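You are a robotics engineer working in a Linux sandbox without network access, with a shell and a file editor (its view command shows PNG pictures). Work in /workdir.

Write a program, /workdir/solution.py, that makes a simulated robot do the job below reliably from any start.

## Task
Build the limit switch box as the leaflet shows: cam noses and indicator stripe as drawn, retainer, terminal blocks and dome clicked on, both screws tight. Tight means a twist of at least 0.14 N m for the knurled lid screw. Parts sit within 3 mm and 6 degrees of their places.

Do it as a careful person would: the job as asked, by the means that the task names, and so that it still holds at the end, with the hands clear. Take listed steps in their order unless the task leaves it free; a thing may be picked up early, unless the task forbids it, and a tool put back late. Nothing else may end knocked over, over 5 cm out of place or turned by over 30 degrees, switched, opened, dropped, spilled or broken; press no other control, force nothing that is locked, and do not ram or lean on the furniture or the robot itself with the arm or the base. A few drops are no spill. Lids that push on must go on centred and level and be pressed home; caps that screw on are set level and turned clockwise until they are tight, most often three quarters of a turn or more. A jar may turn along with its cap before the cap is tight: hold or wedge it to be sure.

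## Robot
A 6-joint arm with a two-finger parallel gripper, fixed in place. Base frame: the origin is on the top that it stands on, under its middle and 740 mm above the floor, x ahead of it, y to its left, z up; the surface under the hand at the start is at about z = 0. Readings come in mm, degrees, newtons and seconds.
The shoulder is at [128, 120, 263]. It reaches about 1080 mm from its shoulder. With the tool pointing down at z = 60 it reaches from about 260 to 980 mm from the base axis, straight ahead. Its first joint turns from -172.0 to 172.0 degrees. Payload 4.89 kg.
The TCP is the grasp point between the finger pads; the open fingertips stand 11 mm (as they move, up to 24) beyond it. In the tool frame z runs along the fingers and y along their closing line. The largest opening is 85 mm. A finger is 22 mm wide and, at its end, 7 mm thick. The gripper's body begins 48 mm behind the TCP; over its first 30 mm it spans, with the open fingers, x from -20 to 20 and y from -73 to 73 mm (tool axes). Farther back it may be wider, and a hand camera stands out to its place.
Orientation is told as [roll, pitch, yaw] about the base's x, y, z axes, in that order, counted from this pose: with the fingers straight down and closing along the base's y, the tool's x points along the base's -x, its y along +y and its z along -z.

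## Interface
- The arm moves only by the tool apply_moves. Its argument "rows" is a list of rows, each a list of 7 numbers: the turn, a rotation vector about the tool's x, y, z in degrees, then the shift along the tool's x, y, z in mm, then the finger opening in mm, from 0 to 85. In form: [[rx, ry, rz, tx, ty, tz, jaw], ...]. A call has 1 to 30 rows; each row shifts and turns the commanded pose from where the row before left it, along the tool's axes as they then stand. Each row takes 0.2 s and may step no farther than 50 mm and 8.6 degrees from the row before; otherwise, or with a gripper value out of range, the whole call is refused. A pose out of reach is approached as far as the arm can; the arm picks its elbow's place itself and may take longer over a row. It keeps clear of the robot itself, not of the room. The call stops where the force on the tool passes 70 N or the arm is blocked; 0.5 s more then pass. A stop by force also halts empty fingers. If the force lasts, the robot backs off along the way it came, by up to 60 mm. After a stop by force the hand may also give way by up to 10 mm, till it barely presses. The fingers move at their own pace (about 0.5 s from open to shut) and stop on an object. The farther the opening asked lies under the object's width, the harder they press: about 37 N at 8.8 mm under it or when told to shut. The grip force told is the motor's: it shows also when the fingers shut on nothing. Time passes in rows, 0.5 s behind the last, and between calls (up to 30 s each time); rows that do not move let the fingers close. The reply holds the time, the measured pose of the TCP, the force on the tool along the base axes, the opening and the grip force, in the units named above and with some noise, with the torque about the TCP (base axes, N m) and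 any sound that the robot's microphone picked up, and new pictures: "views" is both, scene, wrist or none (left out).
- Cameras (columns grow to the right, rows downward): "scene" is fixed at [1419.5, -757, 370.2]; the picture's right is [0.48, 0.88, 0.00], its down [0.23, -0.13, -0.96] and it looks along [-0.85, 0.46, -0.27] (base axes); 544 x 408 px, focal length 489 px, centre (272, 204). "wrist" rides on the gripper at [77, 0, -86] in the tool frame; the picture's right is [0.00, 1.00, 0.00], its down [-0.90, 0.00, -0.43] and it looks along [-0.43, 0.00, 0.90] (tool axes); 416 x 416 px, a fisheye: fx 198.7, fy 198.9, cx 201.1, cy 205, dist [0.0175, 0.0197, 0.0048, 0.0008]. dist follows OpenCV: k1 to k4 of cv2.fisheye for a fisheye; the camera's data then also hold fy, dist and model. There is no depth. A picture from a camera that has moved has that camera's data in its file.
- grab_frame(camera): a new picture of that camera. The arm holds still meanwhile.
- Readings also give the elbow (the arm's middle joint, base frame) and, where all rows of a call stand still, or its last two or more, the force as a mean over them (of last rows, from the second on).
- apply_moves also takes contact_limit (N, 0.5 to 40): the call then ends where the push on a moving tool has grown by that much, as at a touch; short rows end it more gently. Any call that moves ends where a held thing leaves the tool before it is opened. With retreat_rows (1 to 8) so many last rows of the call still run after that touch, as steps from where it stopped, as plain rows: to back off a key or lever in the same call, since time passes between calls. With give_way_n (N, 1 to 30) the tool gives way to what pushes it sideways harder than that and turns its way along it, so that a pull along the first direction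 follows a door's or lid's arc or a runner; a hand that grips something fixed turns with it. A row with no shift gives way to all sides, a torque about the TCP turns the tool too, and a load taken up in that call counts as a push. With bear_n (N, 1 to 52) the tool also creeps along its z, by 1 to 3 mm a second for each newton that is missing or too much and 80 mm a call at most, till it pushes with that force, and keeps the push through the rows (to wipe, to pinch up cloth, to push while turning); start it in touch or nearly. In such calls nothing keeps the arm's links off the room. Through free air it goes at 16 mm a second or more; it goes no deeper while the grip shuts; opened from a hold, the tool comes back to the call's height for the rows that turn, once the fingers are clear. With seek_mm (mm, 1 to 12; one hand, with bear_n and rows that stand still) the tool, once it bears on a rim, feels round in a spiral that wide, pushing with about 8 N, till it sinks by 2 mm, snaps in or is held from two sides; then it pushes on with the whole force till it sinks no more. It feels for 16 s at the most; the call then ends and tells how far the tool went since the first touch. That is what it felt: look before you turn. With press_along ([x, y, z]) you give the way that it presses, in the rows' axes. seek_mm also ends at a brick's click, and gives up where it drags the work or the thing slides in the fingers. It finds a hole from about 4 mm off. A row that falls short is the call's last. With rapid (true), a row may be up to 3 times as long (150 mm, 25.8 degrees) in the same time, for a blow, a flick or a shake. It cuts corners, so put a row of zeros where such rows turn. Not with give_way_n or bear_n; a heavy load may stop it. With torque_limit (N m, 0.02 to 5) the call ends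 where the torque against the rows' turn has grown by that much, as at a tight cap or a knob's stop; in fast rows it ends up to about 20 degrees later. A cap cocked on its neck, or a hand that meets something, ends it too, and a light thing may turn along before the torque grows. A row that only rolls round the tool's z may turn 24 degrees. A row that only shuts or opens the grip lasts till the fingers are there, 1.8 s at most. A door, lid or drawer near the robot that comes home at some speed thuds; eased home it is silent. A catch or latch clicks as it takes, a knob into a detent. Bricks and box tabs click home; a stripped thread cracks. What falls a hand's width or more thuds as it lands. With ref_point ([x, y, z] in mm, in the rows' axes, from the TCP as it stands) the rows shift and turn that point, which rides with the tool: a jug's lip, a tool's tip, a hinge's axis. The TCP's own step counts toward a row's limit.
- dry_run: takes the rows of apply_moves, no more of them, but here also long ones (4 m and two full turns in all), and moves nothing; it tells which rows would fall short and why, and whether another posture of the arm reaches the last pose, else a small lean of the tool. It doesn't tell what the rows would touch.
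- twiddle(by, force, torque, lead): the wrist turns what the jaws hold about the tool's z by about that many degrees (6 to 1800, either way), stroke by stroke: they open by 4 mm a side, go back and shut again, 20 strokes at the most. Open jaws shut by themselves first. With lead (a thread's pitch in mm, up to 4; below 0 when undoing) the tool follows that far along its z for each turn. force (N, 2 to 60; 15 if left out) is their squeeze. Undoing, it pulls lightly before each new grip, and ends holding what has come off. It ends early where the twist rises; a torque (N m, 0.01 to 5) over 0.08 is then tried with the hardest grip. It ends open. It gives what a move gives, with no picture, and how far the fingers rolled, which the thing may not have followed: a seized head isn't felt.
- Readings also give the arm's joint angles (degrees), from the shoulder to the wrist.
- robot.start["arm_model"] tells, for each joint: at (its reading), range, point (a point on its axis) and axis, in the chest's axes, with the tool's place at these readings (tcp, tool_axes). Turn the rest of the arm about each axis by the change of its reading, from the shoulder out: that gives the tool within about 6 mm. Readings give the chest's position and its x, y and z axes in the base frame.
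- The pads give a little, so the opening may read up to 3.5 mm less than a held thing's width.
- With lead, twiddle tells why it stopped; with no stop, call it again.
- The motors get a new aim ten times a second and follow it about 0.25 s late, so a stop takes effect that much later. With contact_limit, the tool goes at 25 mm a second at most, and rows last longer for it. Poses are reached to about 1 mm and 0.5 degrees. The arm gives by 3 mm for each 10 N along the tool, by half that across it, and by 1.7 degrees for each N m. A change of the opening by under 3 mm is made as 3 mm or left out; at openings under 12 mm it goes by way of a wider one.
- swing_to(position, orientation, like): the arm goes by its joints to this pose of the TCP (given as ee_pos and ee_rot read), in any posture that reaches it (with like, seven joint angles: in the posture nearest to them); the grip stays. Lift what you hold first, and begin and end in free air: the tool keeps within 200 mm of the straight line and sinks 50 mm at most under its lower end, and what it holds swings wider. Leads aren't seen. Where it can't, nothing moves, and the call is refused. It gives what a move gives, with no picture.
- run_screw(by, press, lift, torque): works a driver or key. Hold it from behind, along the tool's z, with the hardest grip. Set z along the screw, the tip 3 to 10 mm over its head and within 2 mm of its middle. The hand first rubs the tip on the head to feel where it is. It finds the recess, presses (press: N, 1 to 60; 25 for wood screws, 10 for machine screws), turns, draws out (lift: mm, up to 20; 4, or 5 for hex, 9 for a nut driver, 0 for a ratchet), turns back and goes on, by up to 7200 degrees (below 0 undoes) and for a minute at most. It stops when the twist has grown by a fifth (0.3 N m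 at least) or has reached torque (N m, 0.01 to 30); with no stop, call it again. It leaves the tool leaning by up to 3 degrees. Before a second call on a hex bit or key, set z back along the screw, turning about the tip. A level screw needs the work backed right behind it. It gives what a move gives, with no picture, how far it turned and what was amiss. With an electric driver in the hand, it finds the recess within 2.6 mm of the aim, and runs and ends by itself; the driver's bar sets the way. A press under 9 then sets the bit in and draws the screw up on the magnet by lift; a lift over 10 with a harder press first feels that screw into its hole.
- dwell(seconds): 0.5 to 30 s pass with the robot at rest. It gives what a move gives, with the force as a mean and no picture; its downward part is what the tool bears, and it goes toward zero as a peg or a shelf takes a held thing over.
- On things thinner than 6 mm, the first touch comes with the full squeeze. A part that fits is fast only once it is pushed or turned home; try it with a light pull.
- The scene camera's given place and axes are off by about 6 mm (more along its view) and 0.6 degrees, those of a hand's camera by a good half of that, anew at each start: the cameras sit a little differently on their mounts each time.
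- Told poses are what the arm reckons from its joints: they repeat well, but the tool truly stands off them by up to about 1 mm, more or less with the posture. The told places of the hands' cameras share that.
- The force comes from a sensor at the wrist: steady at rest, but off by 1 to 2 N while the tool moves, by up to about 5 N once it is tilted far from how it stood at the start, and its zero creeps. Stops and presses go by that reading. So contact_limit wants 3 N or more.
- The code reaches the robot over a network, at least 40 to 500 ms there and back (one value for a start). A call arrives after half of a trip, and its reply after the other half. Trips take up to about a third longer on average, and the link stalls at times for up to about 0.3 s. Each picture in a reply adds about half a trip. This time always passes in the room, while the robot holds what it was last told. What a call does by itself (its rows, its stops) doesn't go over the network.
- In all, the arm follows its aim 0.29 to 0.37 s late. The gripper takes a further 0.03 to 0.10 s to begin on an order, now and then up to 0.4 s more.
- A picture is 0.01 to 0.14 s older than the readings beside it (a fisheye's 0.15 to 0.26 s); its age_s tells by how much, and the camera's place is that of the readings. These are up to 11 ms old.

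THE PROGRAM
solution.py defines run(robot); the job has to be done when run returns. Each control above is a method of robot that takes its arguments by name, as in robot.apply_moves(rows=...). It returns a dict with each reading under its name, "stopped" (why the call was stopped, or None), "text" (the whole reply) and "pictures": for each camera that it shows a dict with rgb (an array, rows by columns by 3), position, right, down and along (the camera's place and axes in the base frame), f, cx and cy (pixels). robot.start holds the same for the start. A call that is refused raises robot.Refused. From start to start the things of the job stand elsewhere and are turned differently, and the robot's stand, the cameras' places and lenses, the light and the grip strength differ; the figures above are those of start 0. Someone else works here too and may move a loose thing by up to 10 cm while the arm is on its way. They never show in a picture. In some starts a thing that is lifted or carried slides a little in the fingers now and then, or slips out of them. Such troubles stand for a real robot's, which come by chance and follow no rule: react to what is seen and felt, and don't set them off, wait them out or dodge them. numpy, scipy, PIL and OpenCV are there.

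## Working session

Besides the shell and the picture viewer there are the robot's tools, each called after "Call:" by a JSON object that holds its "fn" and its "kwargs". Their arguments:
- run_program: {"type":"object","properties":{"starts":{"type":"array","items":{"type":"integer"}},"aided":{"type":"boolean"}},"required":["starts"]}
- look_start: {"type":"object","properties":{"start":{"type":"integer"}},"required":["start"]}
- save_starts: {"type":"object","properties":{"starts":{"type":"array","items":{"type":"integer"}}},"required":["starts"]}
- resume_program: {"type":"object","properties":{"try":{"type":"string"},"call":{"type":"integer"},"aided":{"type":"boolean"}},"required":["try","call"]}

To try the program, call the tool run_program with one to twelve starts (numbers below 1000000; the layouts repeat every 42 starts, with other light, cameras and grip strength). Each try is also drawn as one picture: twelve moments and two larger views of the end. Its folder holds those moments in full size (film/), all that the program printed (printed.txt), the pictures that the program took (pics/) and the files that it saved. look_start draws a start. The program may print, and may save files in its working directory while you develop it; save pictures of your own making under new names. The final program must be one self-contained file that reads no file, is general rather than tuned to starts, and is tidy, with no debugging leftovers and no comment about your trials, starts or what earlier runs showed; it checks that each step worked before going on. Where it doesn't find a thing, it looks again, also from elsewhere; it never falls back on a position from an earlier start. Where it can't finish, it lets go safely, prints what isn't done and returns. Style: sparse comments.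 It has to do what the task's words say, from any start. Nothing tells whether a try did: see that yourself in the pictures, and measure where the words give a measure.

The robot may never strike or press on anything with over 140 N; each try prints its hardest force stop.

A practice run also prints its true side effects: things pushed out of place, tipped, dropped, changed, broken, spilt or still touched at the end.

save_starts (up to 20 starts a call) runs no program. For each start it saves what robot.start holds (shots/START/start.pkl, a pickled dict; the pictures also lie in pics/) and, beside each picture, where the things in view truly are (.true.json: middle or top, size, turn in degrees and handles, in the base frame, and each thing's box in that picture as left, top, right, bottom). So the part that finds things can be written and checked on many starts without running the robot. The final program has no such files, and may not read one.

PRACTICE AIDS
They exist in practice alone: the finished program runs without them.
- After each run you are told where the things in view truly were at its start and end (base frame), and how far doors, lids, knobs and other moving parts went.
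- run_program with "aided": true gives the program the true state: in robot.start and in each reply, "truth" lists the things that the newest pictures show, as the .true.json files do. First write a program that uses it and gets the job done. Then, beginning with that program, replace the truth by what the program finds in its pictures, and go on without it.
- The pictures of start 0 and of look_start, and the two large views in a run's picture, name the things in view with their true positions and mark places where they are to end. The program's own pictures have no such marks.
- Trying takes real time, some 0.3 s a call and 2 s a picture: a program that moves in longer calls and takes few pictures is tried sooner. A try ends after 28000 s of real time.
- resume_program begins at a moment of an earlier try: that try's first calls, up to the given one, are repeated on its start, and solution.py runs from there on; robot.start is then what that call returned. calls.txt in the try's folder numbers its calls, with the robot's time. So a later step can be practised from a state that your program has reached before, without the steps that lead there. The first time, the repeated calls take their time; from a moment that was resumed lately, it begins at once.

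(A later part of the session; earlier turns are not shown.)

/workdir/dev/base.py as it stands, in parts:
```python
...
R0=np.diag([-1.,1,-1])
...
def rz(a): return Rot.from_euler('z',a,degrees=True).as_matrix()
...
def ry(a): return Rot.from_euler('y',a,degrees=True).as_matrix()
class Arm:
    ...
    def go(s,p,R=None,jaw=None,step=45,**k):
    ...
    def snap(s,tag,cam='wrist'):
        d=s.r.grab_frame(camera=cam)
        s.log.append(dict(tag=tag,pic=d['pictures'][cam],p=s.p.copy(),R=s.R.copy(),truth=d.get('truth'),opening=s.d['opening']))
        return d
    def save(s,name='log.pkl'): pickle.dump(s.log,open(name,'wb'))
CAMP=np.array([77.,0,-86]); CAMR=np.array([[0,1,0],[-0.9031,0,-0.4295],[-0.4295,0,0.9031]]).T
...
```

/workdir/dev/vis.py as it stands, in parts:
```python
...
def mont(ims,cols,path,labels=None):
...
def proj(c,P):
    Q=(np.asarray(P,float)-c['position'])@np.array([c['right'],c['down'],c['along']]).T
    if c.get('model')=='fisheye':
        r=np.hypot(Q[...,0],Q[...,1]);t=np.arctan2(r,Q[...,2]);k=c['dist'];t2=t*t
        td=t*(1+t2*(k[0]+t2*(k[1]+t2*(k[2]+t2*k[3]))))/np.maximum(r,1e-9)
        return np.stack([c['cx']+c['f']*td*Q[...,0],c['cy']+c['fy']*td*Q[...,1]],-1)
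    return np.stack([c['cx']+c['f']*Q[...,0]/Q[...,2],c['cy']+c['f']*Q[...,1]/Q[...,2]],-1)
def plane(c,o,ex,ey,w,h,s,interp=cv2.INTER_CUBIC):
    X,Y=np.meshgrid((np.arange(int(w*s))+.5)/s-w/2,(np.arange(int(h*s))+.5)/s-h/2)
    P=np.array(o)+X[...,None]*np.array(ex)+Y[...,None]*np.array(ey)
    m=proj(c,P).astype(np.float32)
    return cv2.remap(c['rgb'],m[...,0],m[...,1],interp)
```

View /workdir/v/a.jpg

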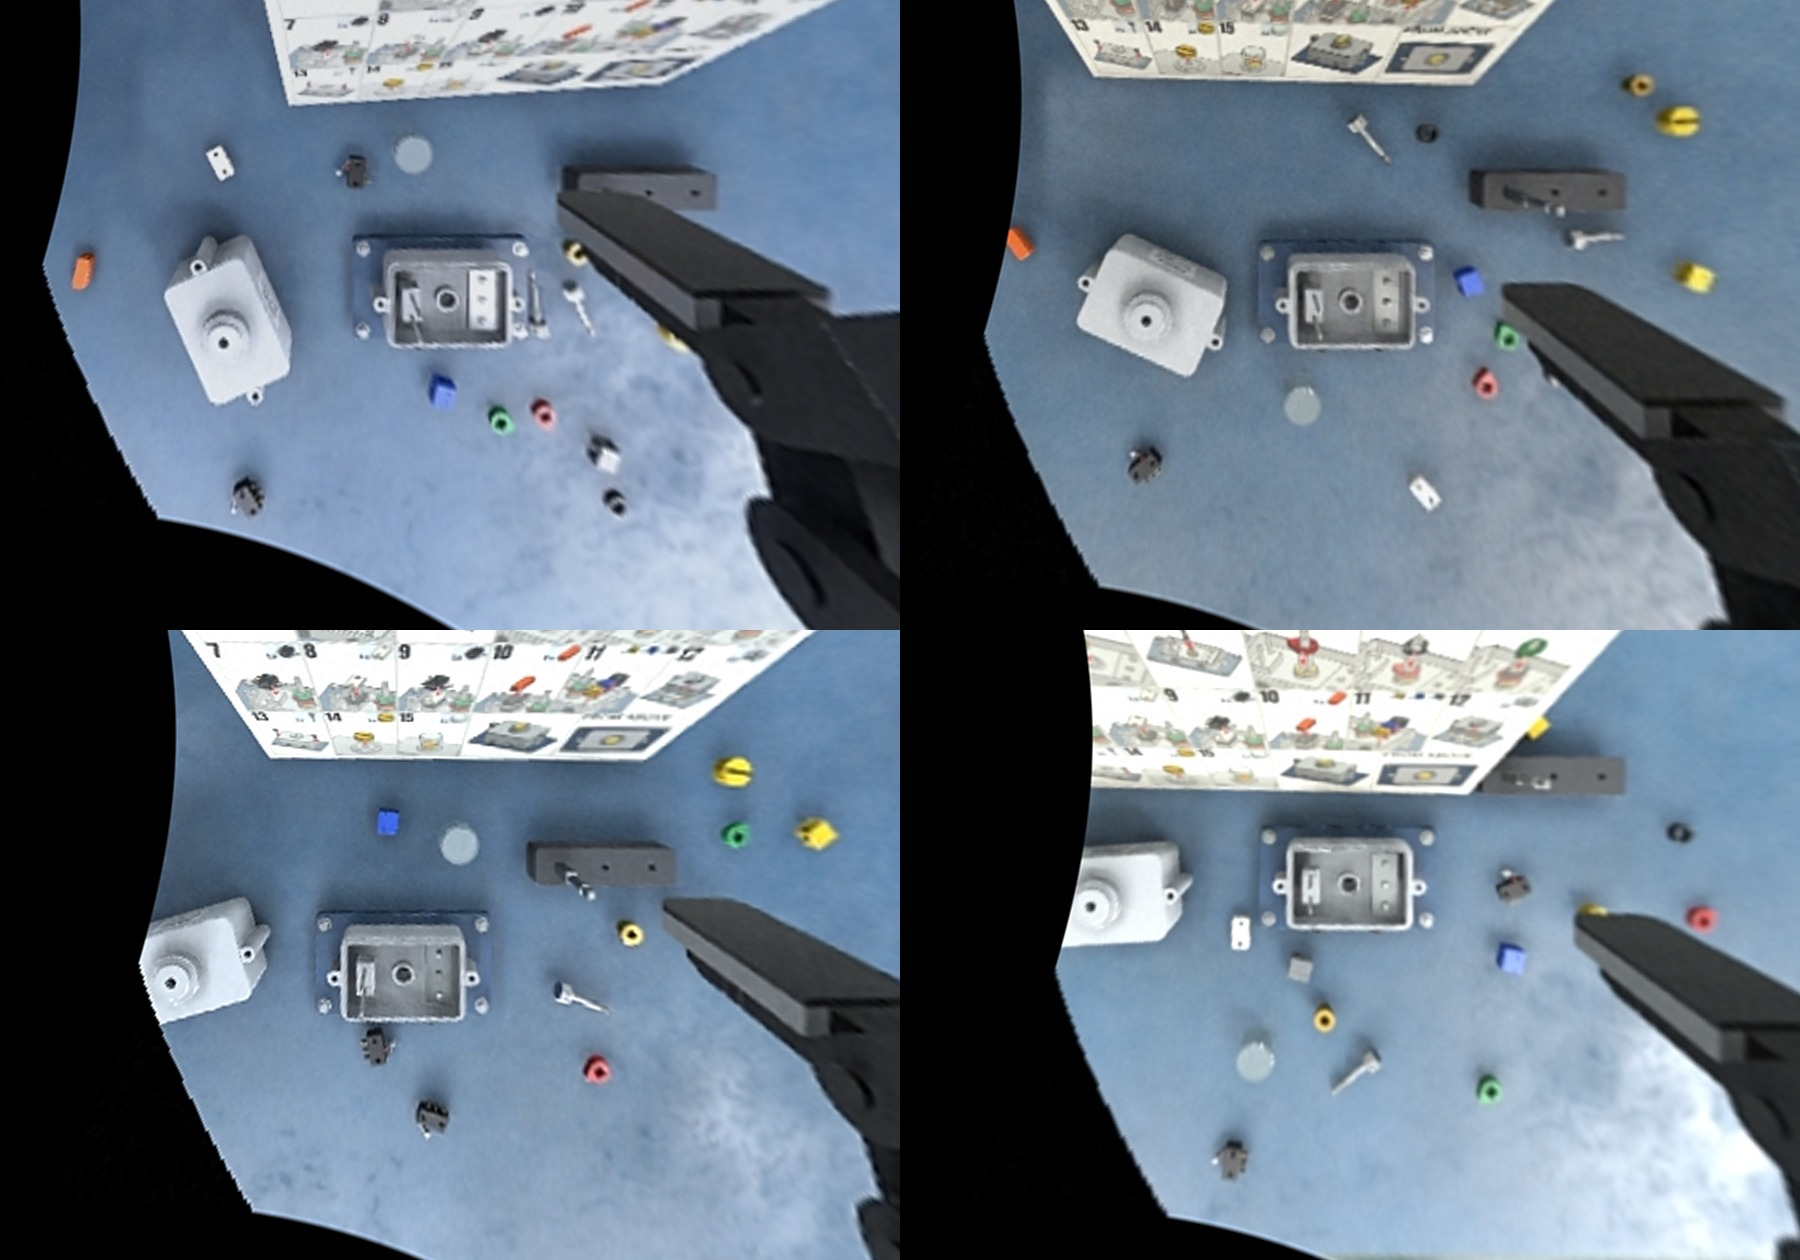

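```bash
cd /workdir; cat > dev/e1.py <<'E'
def hand_pts():
    P=[]
    for y in (-50,-42,42,50):
        for x in (-11,11):
            for z in (11,-10,-26): P.append((x,y,z))
    for y in np.linspace(-73,73,7):
        for x in (-20,20):
            for z in (-40,-60,-80): P.append((x,y,z))
    for z in (-75,-100,-140,-180,-220):
        for a in np.arange(0,6.28,.5): P.append((48*np.cos(a),48*np.sin(a),z))
    for x in (55,77,100):
        for y in (-22,0,22):
            for z in (-75,-95,-120): P.append((x,y,z))
    return np.array(P,float)
HP=hand_pts()
def hits(p,R,T):
    Q=p+HP@R.T
    if Q[:,2].min()<8: return True
    boxes=[((550,-320),0,(105,62),68),((765,-205),0,(85,28),105),((343,-321),-25,(88,55),66),((0,0),0,(200,230),150)]
    for c,yaw,h,top in boxes:
        q=(Q-[*c,0])@rz(yaw)
        if ((abs(q[:,0])<h[0]+8)&(abs(q[:,1])<h[1]+8)&(q[:,2]<top+5)).any(): return True
    if ((Q[:,0]>250)&(Q[:,0]<770)&(Q[:,1]>-110+Q[:,2]*.57)&(Q[:,2]<290)).any(): return True
    for t in T:
        if (np.linalg.norm(Q-t['centre'],axis=1)<35).any() and ((np.linalg.norm(Q-t['centre'],axis=1)<35)&(Q[:,2]<26)).any(): return True
    return False
def run(robot):
    a=Arm(robot)
    T=robot.start['truth']; T=T['things'] if isinstance(T,dict) else T
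    def view(c,R,tag):
        p=np.array(c)-R@CAMP
        if hits(p,R,T) or not 330<np.hypot(*(p-142*R[:,2]-[60,0,0])[:2])<900: return False
        up=max(170,p[2])
        a.go([a.p[0],a.p[1],max(a.p[2],170)])
        yaw=np.degrees(np.arctan2(-R[0,1],R[1,1])); y0=np.degrees(np.arctan2(-a.R[0,1],a.R[1,1]))
        f=lambda y:(y+220)%360-220
        if abs(f(yaw)-f(y0))>170: a.go(a.p,rz((f(yaw)+f(y0))/2)@R0)
        a.go([p[0],p[1],up],R)
        d=a.go(p,R,contact_limit=8) if False else a.go(p,R)
        a.snap(tag); return True
    a.go([500,-250,330])
    for yaw in (-180,-135,-90,-45,0,45,90):
        for h,t,b in ((170,0,40),(110,30,70)):
            R=rz(yaw)@ry(-t)@R0
            print('box',yaw,h,view(np.array([550,-320,h])-rz(yaw)@[b,0,0],R,f'box{yaw}_{h}'))
    for yaw in (-180,-90,0,90):
        R=rz(yaw)@ry(-25)@R0
        print('lid',view(np.array([343,-321,140])-rz(yaw)@[60,0,0],R,f'lid{yaw}'))
        print('stand',view(np.array([740,-205,175])-rz(yaw)@[55,0,0],R,f'stand{yaw}'))
    for yaw in (45,90,0):
        R=rz(yaw)@ry(-45)@R0
        print('stand',view(np.array([715,-205,130])-rz(yaw)@[130,0,0],R,f'standside{yaw}'))
    for k,t in enumerate(T+[dict(name='dome',centre=[497,-440,13])]):
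        if t['name'] in ('cam shaft','switch box lid'): continue
        c=np.array(t['centre']); n=0
        for yaw in (-180,-90,0,90):
            for dy in (0,25,-25,40,-40):
                R=rz(yaw+dy)@ry(-32)@R0
                if view(np.array([c[0],c[1],66+c[2]/2])-rz(yaw+dy)@[35,0,0],R,f"{t['name']}_{k}_{yaw+dy}"): n+=1;break
        for yaw in (0,-90,90,-180):
            if view(np.array([c[0],c[1],120]),rz(yaw)@R0,f"{t['name']}_{k}_top"): n+=1;break
        print(t['name'],n)
    a.go([a.p[0],a.p[1],250]);a.go([400,-450,300],R0)
    a.go([60,-620,270],rz(-60)@R0)
    for yaw,j in ((-60,85),(-150,85),(-150,40),(-150,0),(-60,0)):
        a.go([60,-620,270],rz(yaw)@R0,j); a.go(a.p); a.snap(f'hand{yaw}_{j}','scene');a.snap(f'whand{yaw}_{j}')
    a.save()
E
cat dev/base.py dev/e1.py > solution.py
```

```text
(no output)
```

Call:
{"fn": "run_program", "kwargs": {"starts": [6], "aided": true}}

```text
start 6: the program ran to its end; ended at 346 s after 254 calls; force stops 0; side effects: none; picture: runs/007_start6/film.png
truly, at the start (base frame, mm): shaft bush middle [868.0, -92.0, 9.0], turned 165.0 degrees; cam shaft middle [715.0, -205.0, 51.0], turned 0.0 degrees; red cam middle [705.0, -422.0, 5.0], turned -99.0 degrees; cam spacer middle [641.0, -145.0, 5.0], turned 9.0 degrees; green cam middle [728.0, -369.0, 5.0], turned -161.0 degrees; microswitch middle [98.0, -365.0, 5.0], turned -173.0 degrees; microswitch middle [324.0, -511.0, 5.0], turned 128.0 degrees; switch insulator middle [636.0, -542.0, 4.0], turned 41.0 degrees; switch box lid middle [343.0, -321.0, 30.0], turned -25.0 degrees; indicator drum middle [915.0, -131.0, 8.0], turned 1.0 degrees; switch retainer middle [187.0, -265.0, 6.0], turned 36.0 degrees; grey terminal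 block middle [782.0, -406.0, 8.0], turned 6.0 degrees; blue terminal block middle [685.0, -307.0, 8.0], turned 110.0 degrees; yellow terminal block middle [932.0, -302.0, 8.0], turned -114.0 degrees; knurled lid screw middle [827.0, -260.0, 6.0], turned 3.0 degrees; knurled lid screw middle [579.0, -153.0, 6.0], turned -50.0 degrees
truly, at the end (base frame, mm): shaft bush middle [868.0, -92.0, 9.0], turned 165.0 degrees; cam shaft middle [715.0, -205.0, 51.0], turned 0.0 degrees; red cam middle [705.0, -422.0, 5.0], turned -99.0 degrees; cam spacer middle [641.0, -145.0, 5.0], turned 9.0 degrees; green cam middle [728.0, -369.0, 5.0], turned -161.0 degrees; microswitch middle [98.0, -365.0, 5.0], turned -173.0 degrees; microswitch middle [324.0, -511.0, 5.0], turned 128.0 degrees; switch insulator middle [636.0, -542.0, 4.0], turned 41.0 degrees; switch box lid middle [343.0, -321.0, 30.0], turned -25.0 degrees; switch retainer middle [187.0, -265.0, 6.0], turned 36.0 degrees; grey terminal block middle [782.0, -406.0, 8.0], turned 6.0 degrees; blue terminal block middle [685.0, -307.0, 8.0], turned 110.0 degrees; yellow terminal block middle [932.0, -302.0, 8.0], turned -114.0 degrees; knurled lid screw middle [579.0, -153.0, 6.0], turned -50.0 degrees; clear dome middle [499.0, -433.0, 13.0], turned 7.0 degrees
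box -180 170 True
box -180 110 False
box -135 170 True
box -135 110 False
box -90 170 True
box -90 110 False
box -45 170 True
box -45 110 False
box 0 170 True
box 0 110 False
box 45 170 True
box 45 110 False
box 90 170 True
box 90 110 False
lid True
stand True
lid True
stand True
lid True
stand True
lid True
stand True
stand False
stand False
stand True
shaft bush 5
red cam 3
cam spacer 0
green cam 2
microswitch 5
microswitch 5
switch insulator 5
indicator drum 4
switch retainer 0
grey terminal block 4
blue terminal block 0
yellow terminal block 0
knurled lid screw 0
knurled lid screw 4
dome 2
```

```bash
ls /workdir/runs
```

```text
002_start1
005_start0
006_start0
007_start6
```

```bash
cd /workdir; python3 - <<'E'
import sys;sys.path.insert(0,'/workdir/dev')
from vis import *
L=pickle.load(open('/workdir/runs/007_start6/log.pkl','rb'))
print([l['tag'] for l in L])
def look(c,P,w,n):
    P=np.array(P,float);d=P-c['position'];d/=np.linalg.norm(d);ex=np.cross(c['down'],d);ex/=np.linalg.norm(ex);ey=np.cross(d,ex)
    return plane(c,P,ex,ey,w,w,n/w)
S=[l for l in L if l['tag'].startswith(('hand'))]
mont([look(l['pic'],l['p']+[0,0,75],240,520) for l in S]+[L[-1]['pic']['rgb']],3,'v/a.jpg',labels=[l['tag'] for l in S]+[''])
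S=[l for l in L if l['tag'].startswith(('box0','box90'))]
ims=[look(l['pic'],[550,-320,20],200,780) for l in S]
S=[l for l in L if l['tag'].startswith(('lid0','lid-90'))]
ims+=[look(l['pic'],[343,-321,40],190,780) for l in S]
mont(ims,2,'v/b.jpg')
E
```

```text
['box-180_170', 'box-135_170', 'box-90_170', 'box-45_170', 'box0_170', 'box45_170', 'box90_170', 'lid-180', 'stand-180', 'lid-90', 'stand-90', 'lid0', 'stand0', 'lid90', 'stand90', 'standside0', 'shaft bush_0_-180', 'shaft bush_0_-115', 'shaft bush_0_25', 'shaft bush_0_90', 'shaft bush_0_top', 'red cam_2_-140', 'red cam_2_-90', 'red cam_2_top', 'green cam_4_25', 'green cam_4_65', 'microswitch_5_-180', 'microswitch_5_-90', 'microswitch_5_0', 'microswitch_5_90', 'microswitch_5_top', 'microswitch_6_-180', 'microswitch_6_-90', 'microswitch_6_0', 'microswitch_6_90', 'microswitch_6_top', 'switch insulator_7_-180', 'switch insulator_7_-90', 'switch insulator_7_0', 'switch insulator_7_90', 'switch insulator_7_top', 'indicator drum_9_-140', 'indicator drum_9_-50', 'indicator drum_9_0', 'indicator drum_9_90', 'grey terminal block_11_-90', 'grey terminal block_11_0', 'grey terminal block_11_90', 'grey terminal block_11_top', 'knurled lid screw_15_-180', 'knurled lid screw_15_-90', 'knurled lid screw_15_0', 'knurled lid screw_15_top', 'dome_16_-155', 'dome_16_top', 'hand-60_85', 'whand-60_85', 'hand-150_85', 'whand-150_85', 'hand-150_40', 'whand-150_40', 'hand-150_0', 'whand-150_0', 'hand-60_0', 'whand-60_0']
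```

View /workdir/v/a.jpg

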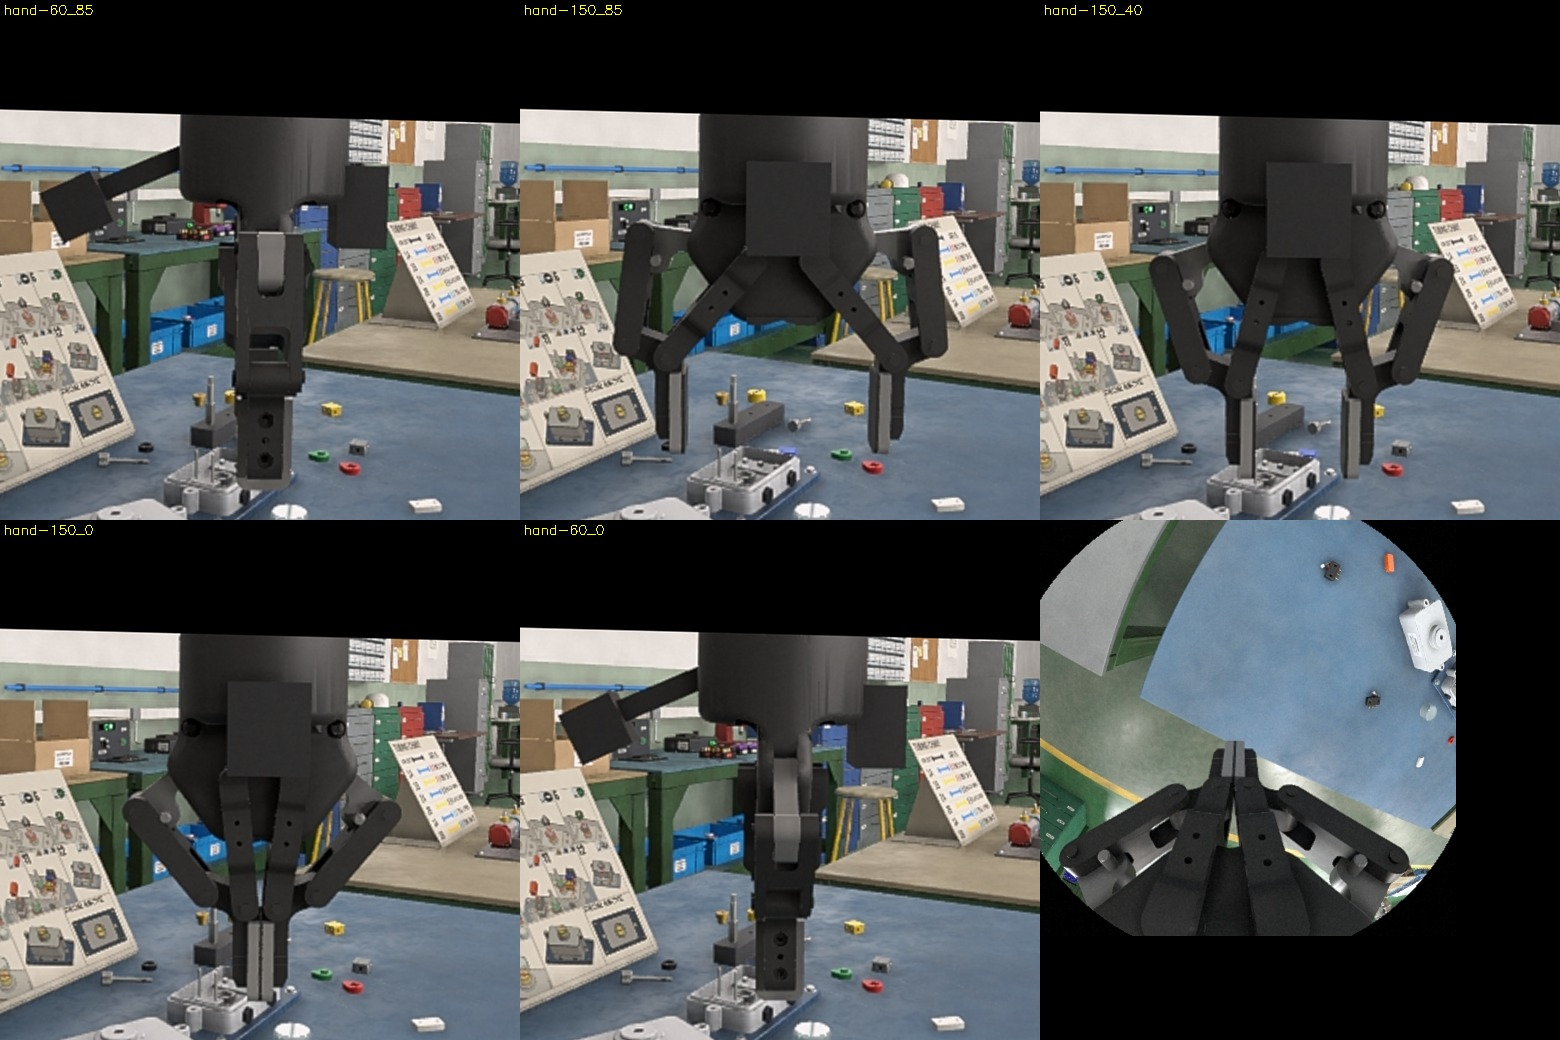

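View /workdir/v/b.jpg

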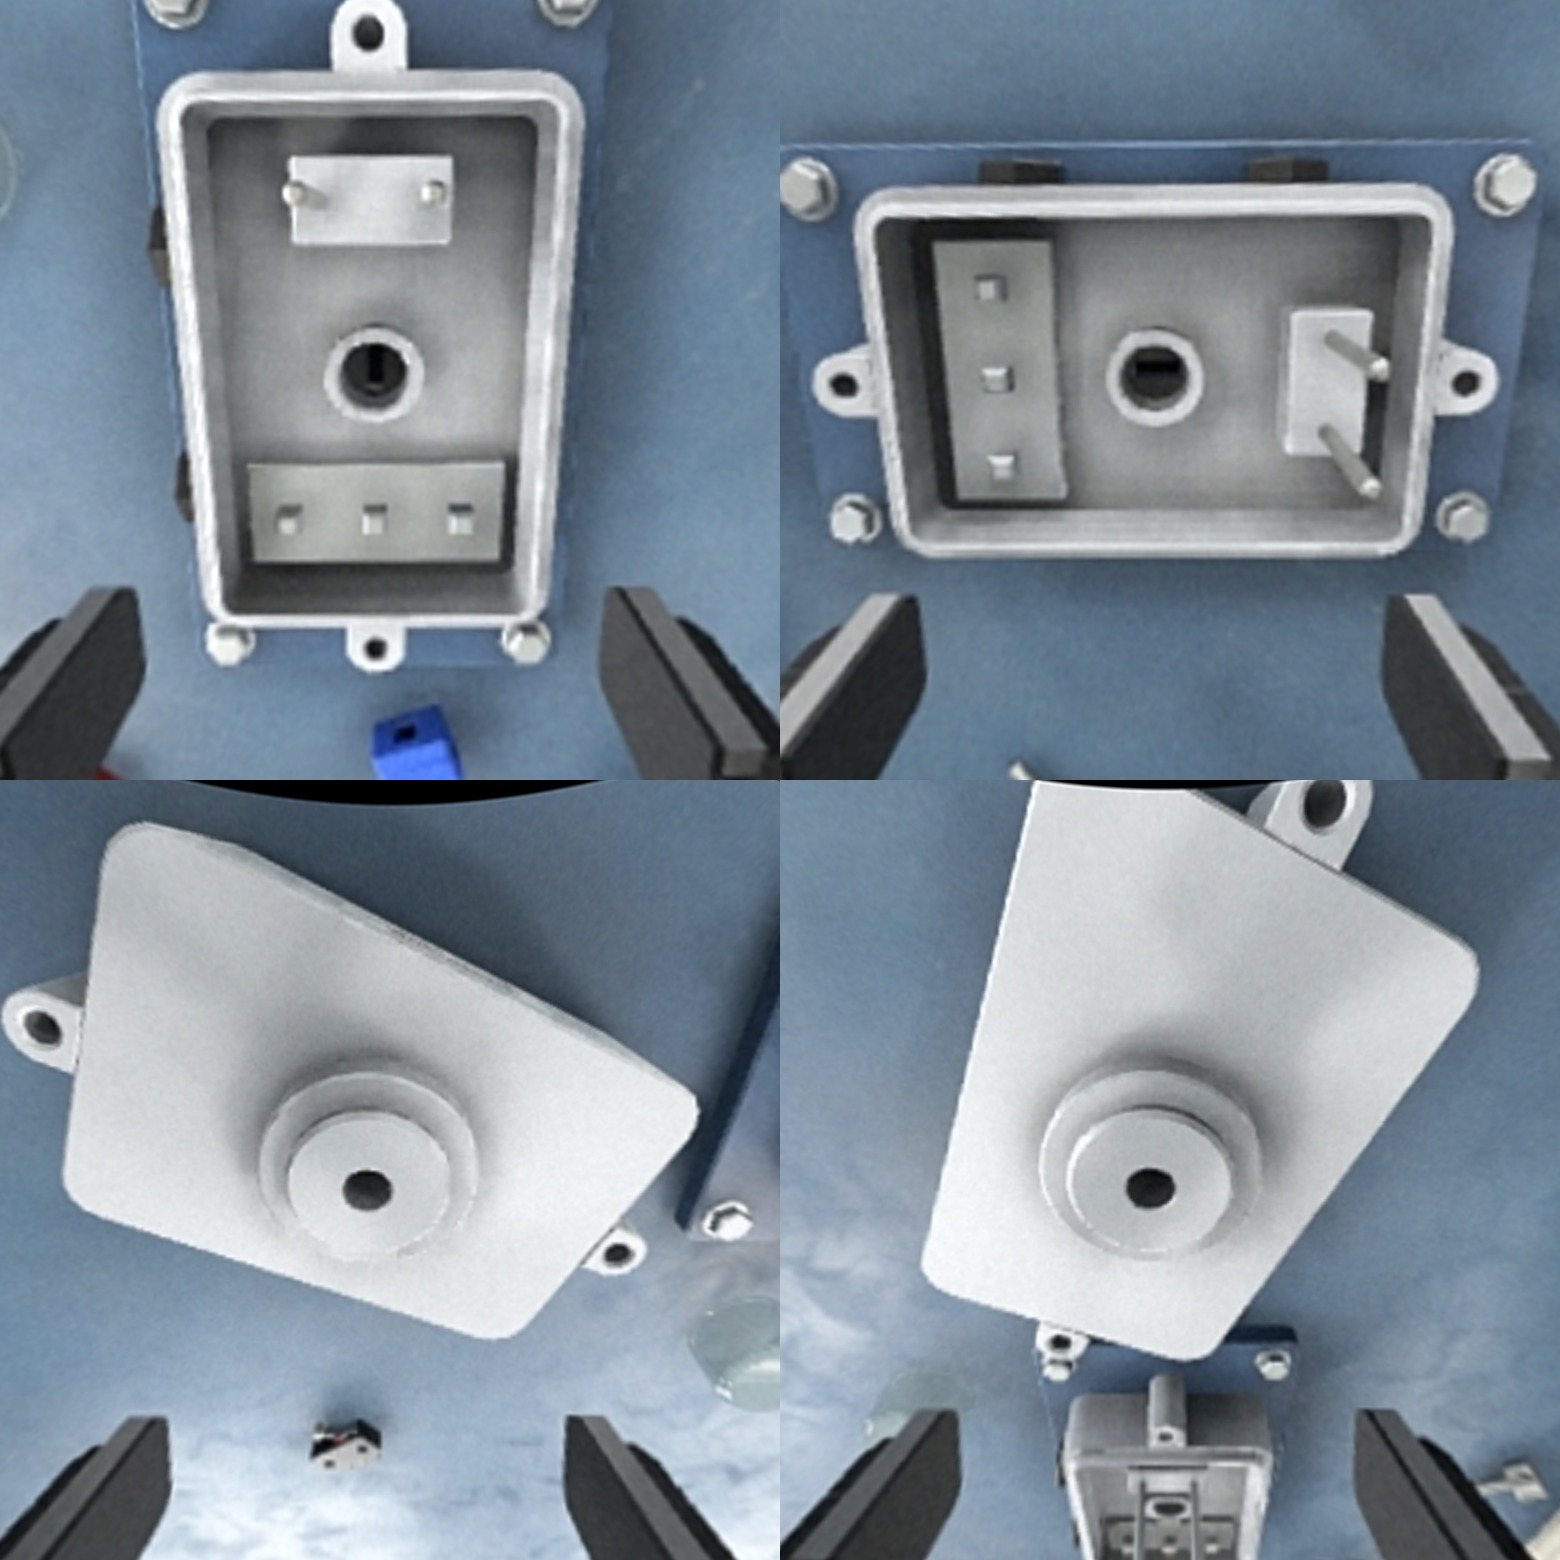

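```bash
cd /workdir; cat >> dev/vis.py <<'E'
def look(c,P,w,n):
    P=np.array(P,float);d=P-c['position'];d/=np.linalg.norm(d);ex=np.cross(c['down'],d);ex/=np.linalg.norm(ex);ey=np.cross(d,ex)
    return plane(c,P,ex,-ey if False else ey,w,w,n/w)
E
python3 - <<'E'
import sys,json;sys.path.insert(0,'/workdir/dev')
from vis import *
L=pickle.load(open('/workdir/runs/007_start6/log.pkl','rb'))
T=json.load(open('shots/6/pics/000_scene.true.json'))['things']+[dict(centre=[499,-433,13])]
S=[l for l in L[16:55]]
ims=[look(l['pic'],T[int(l['tag'].split('_')[1])]['centre'],90 if 'screw' in l['tag'] else 56,310)[::-1,::-1] for l in S]
mont(ims[:20],5,'v/a.jpg',labels=[l['tag'] for l in S])
ims=ims[20:]+[look(l['pic'],[715,-205,60],110,310)[::-1,::-1] for l in L if l['tag'].startswith('stand')]
mont(ims,5,'v/b.jpg',labels=[l['tag'] for l in S[20:]]+['']*9)
E
```

```text
(no output)
```

View /workdir/v/a.jpg

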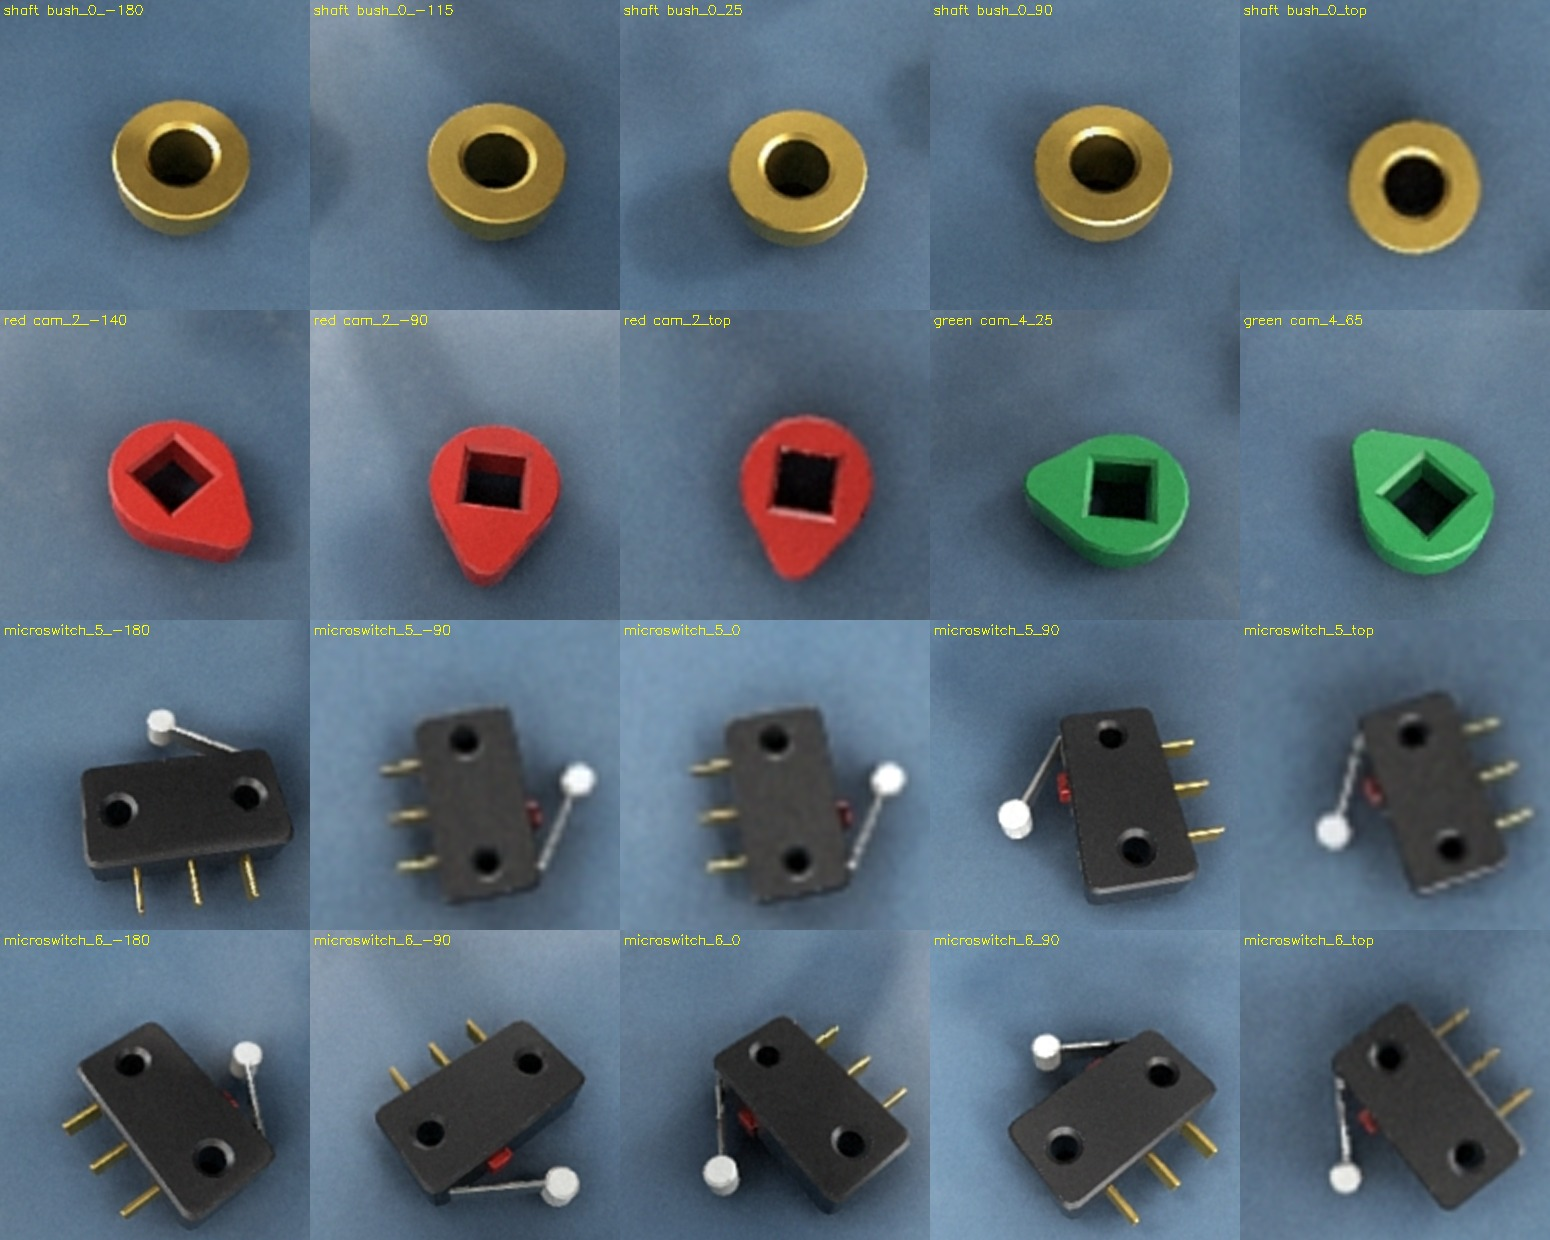

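View /workdir/v/b.jpg

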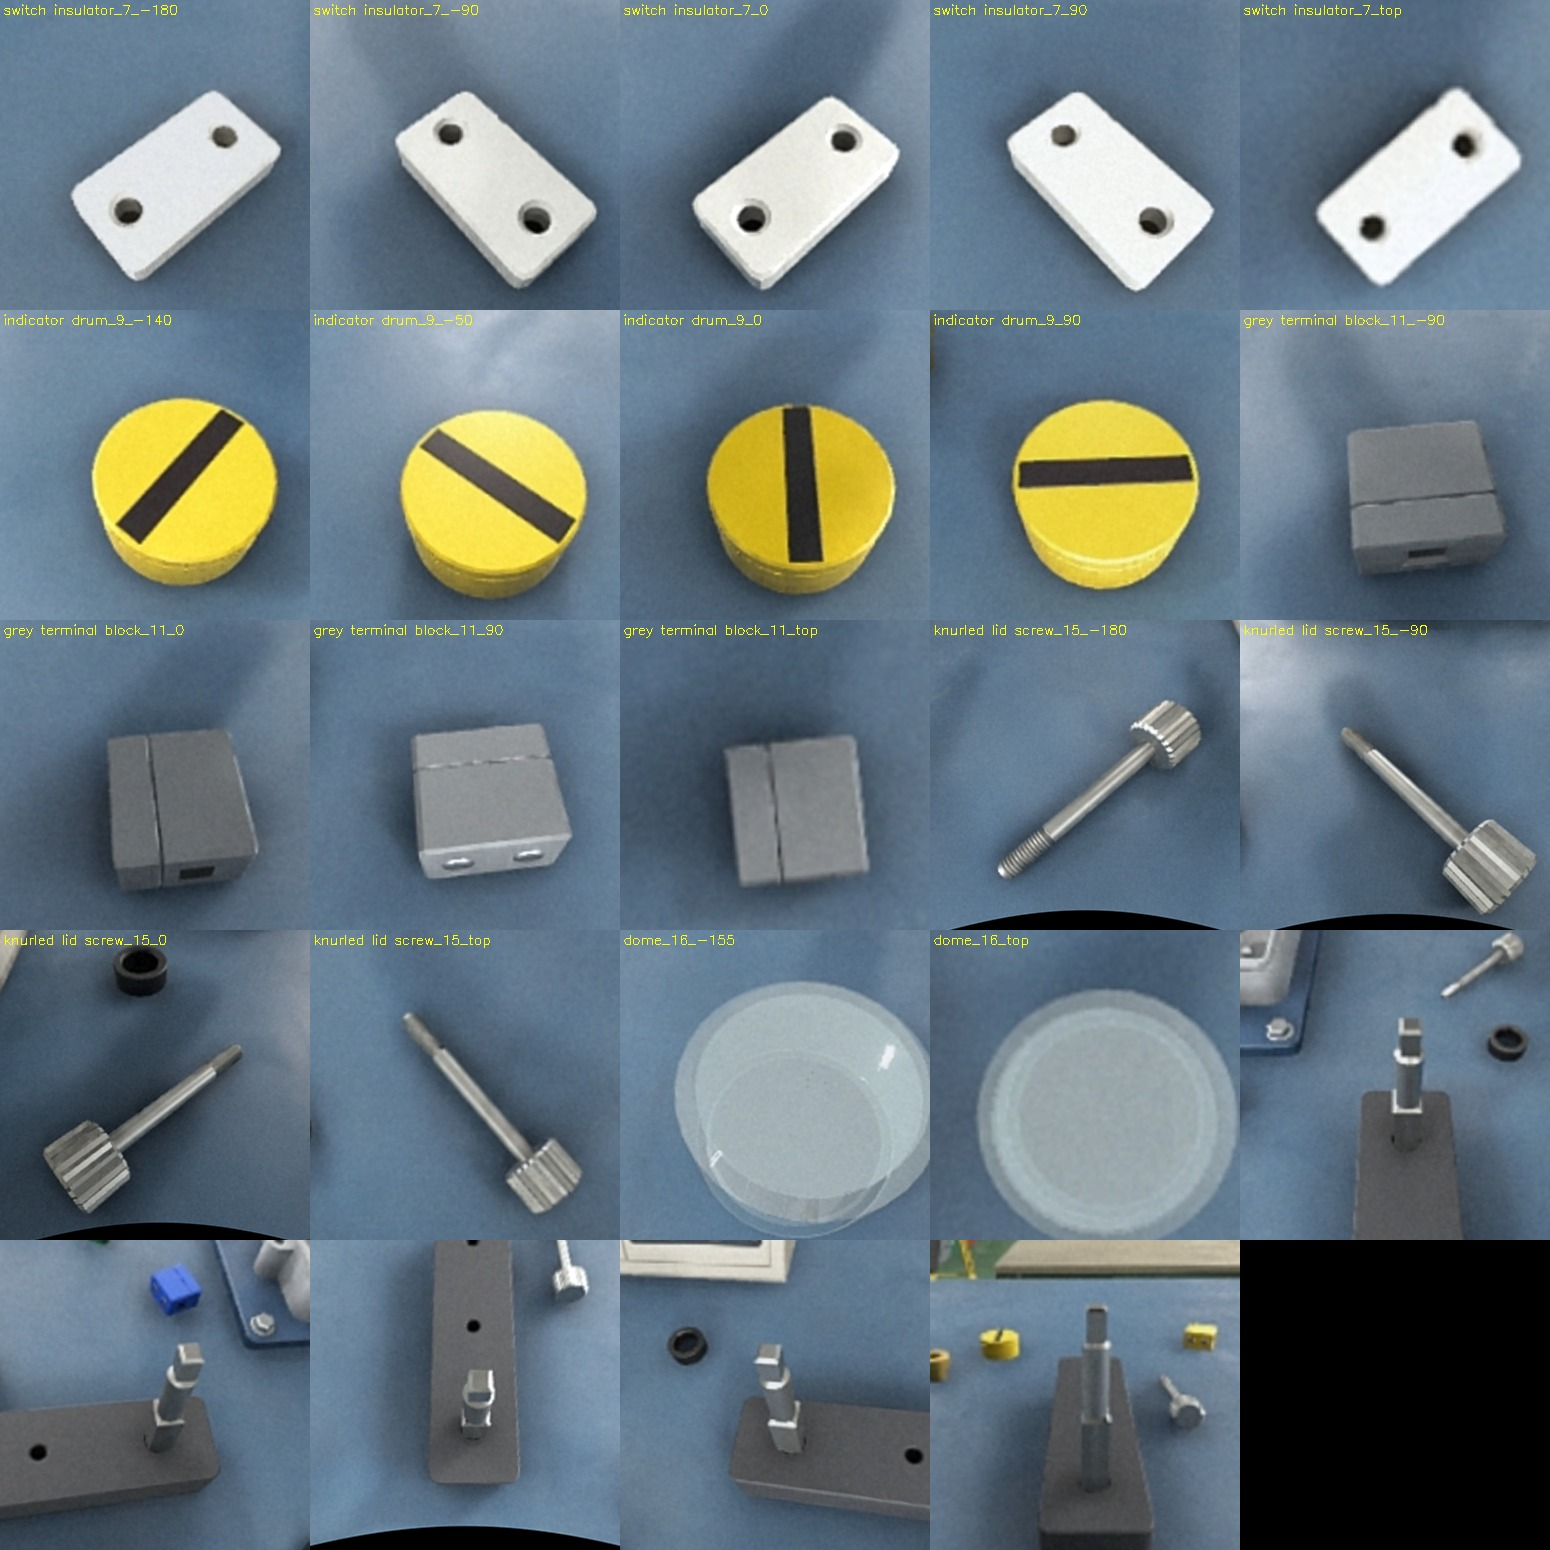

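```bash
cd /workdir; cat > dev/ba.py <<'E'
import sys;sys.path.insert(0,'/workdir/dev')
from vis import *
from scipy.spatial.transform import Rotation as Rot
from scipy.optimize import least_squares
def rays(c,uv):
    x=(uv[:,0]-c['cx'])/c['f'];y=(uv[:,1]-c['cy'])/c['fy'];td=np.hypot(x,y);t=td.copy();k=c['dist']
    for _ in range(8):
        t2=t*t;t=td/(1+t2*(k[0]+t2*(k[1]+t2*(k[2]+t2*k[3]))))
    s=np.sin(t)/np.maximum(td,1e-9)
    return np.c_[x*s,y*s,np.cos(t)]
def axes(c): return np.array([c['right'],c['down'],c['along']]).T
def fix(c,x):
    A=axes(c);B=A@Rot.from_rotvec(np.radians(x[3:6])).as_matrix()
    o=dict(c,position=c['position']+A@x[:3],right=B[:,0],down=B[:,1],along=B[:,2])
    if len(x)>6: o['cx']=c['cx']+x[6];o['cy']=c['cy']+x[7];o['f']=c['f']*(1+x[8]/100);o['fy']=c['fy']*(1+x[8]/100)
    return o
def calib(L,extra=False):
    sift=cv2.SIFT_create(contrastThreshold=0.008);F=[]
    for l in L:
        c=l['pic'];ctr=c['position'].copy();ctr+=c['along']*ctr[2]/-c['along'][2]*0.5;ctr[2]=0;s=min(2.5,330/c['position'][2]);W=800/s
        im=plane(c,ctr,[1,0,0],[0,-1,0],W,W,s);g=cv2.cvtColor(im,cv2.COLOR_RGB2GRAY)
        k,d=sift.detectAndCompute(g,None);xy=(np.array([a.pt for a in k])+.5-.25)/s-W/2
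        P=np.c_[ctr[0]+xy[:,0],ctr[1]-xy[:,1],0*xy[:,0]];uv=proj(c,P)
        ok=(uv[:,1]<235)&(uv[:,1]>8)&(np.hypot(uv[:,0]-201,uv[:,1]-205)<195)
        F.append((P[ok],uv[ok],d[ok]))
    M=[];bf=cv2.BFMatcher()
    for i in range(len(L)):
        for j in range(i):
            if np.linalg.norm(L[i]['pic']['position']-L[j]['pic']['position'])>220: continue
            m=[a for a,b in bf.knnMatch(F[i][2],F[j][2],k=2) if a.distance<.7*b.distance and np.linalg.norm(F[i][0][a.queryIdx]-F[j][0][a.trainIdx])<25]
            if len(m)>4: M.append((i,j,F[i][1][[a.queryIdx for a in m]],F[j][1][[a.trainIdx for a in m]]))
    print(len(M),sum(len(m[2]) for m in M))
    def res(x):
        C=[fix(l['pic'],x) for l in L];r=[]
        for i,j,a,b in M:
            u=rays(C[i],a)@axes(C[i]).T;v=rays(C[j],b)@axes(C[j]).T;n=np.cross(u,v);t=C[j]['position']-C[i]['position']
            r.append((n@t)/np.sqrt((np.cross(t,u)**2).sum(1)+(np.cross(t,v)**2).sum(1))*199)
        return np.concatenate(r)
    s=least_squares(res,np.zeros(9 if extra else 6),loss='cauchy',f_scale=.4)
    print(s.x.round(3),np.median(abs(s.fun)),np.sqrt(np.diag(np.linalg.inv(s.jac.T@s.jac))).round(3)*.4)
    return s.x
if __name__=='__main__':
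    L=[l for l in pickle.load(open(sys.argv[1],'rb')) if l['pic'].get('model') and 'hand' not in l['tag']]
    x=calib(L);calib(L,True);calib(L[:16]);calib(L[16:])
    np.save(sys.argv[1][:-4]+'_cal.npy',x)
E
python3 dev/ba.py runs/007_start6/log.pkl
```

```text
70 1038
[3.905 3.841 3.603 0.017 0.029 0.121] 0.43216235987370677 [0.062  0.2944 0.3128 0.1056 0.0304 0.0408]
70 1038
[ 4.044  4.15   2.195 -0.261  0.494  0.14   1.779  1.38   1.071] 0.430244937846314 [0.078  0.4376 0.5712 0.3304 0.1876 0.0464 0.6876 1.6188 0.4324]
27 578
[ 4.024  4.543  3.82  -0.044 -0.069  0.214] 0.43641372221064034 [0.2152 3.4912 5.8876 0.1388 0.1144 0.1528]
43 460
[ 4.042  4.196  3.633  0.168 -0.209  0.292] 0.3917319640992821 [0.1036 0.4408 0.2736 0.1964 0.098  0.0708]
```

```bash
cd /workdir; cat >> dev/vis.py <<'E'
def grid(im,w,h,s,step=10,col=(255,60,60)):
    im=im.copy();o=im.copy()
    for v in np.arange(-(w//2//step)*step,w/2,step):
        x=int(round((v+w/2)*s-.5));cv2.line(o,(x,0),(x,im.shape[0]),col,1);cv2.putText(im,str(int(v)),(x+1,im.shape[0]-3),0,.35,(255,255,0),1)
    for v in np.arange(-(h//2//step)*step,h/2,step):
        y=int(round((h/2-v)*s-.5));cv2.line(o,(0,y),(im.shape[1],y),col,1);cv2.putText(im,str(int(v)),(1,y-1),0,.35,(255,255,0),1)
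    return cv2.addWeighted(im,.72,o,.28,0)
E
python3 - <<'E'
import sys;sys.path.insert(0,'/workdir/dev')
from ba import *
L=pickle.load(open('runs/007_start6/log.pkl','rb'));x=np.load('runs/007_start6/log_cal.npy')
C=[fix(l['pic'],x) for l in L[:7]]
ims=[]
for z in (8,13,20,26,32,38):
    a=np.mean([plane(c,[550,-320,z],[1,0,0],[0,-1,0],200,120,4).astype(float) for c in C],0).astype(np.uint8)
    ims.append(grid(a,200,120,4))
mont(ims,2,'v/a.jpg',labels=(8,13,20,26,32,38))
E
```

```text
(no output)
```

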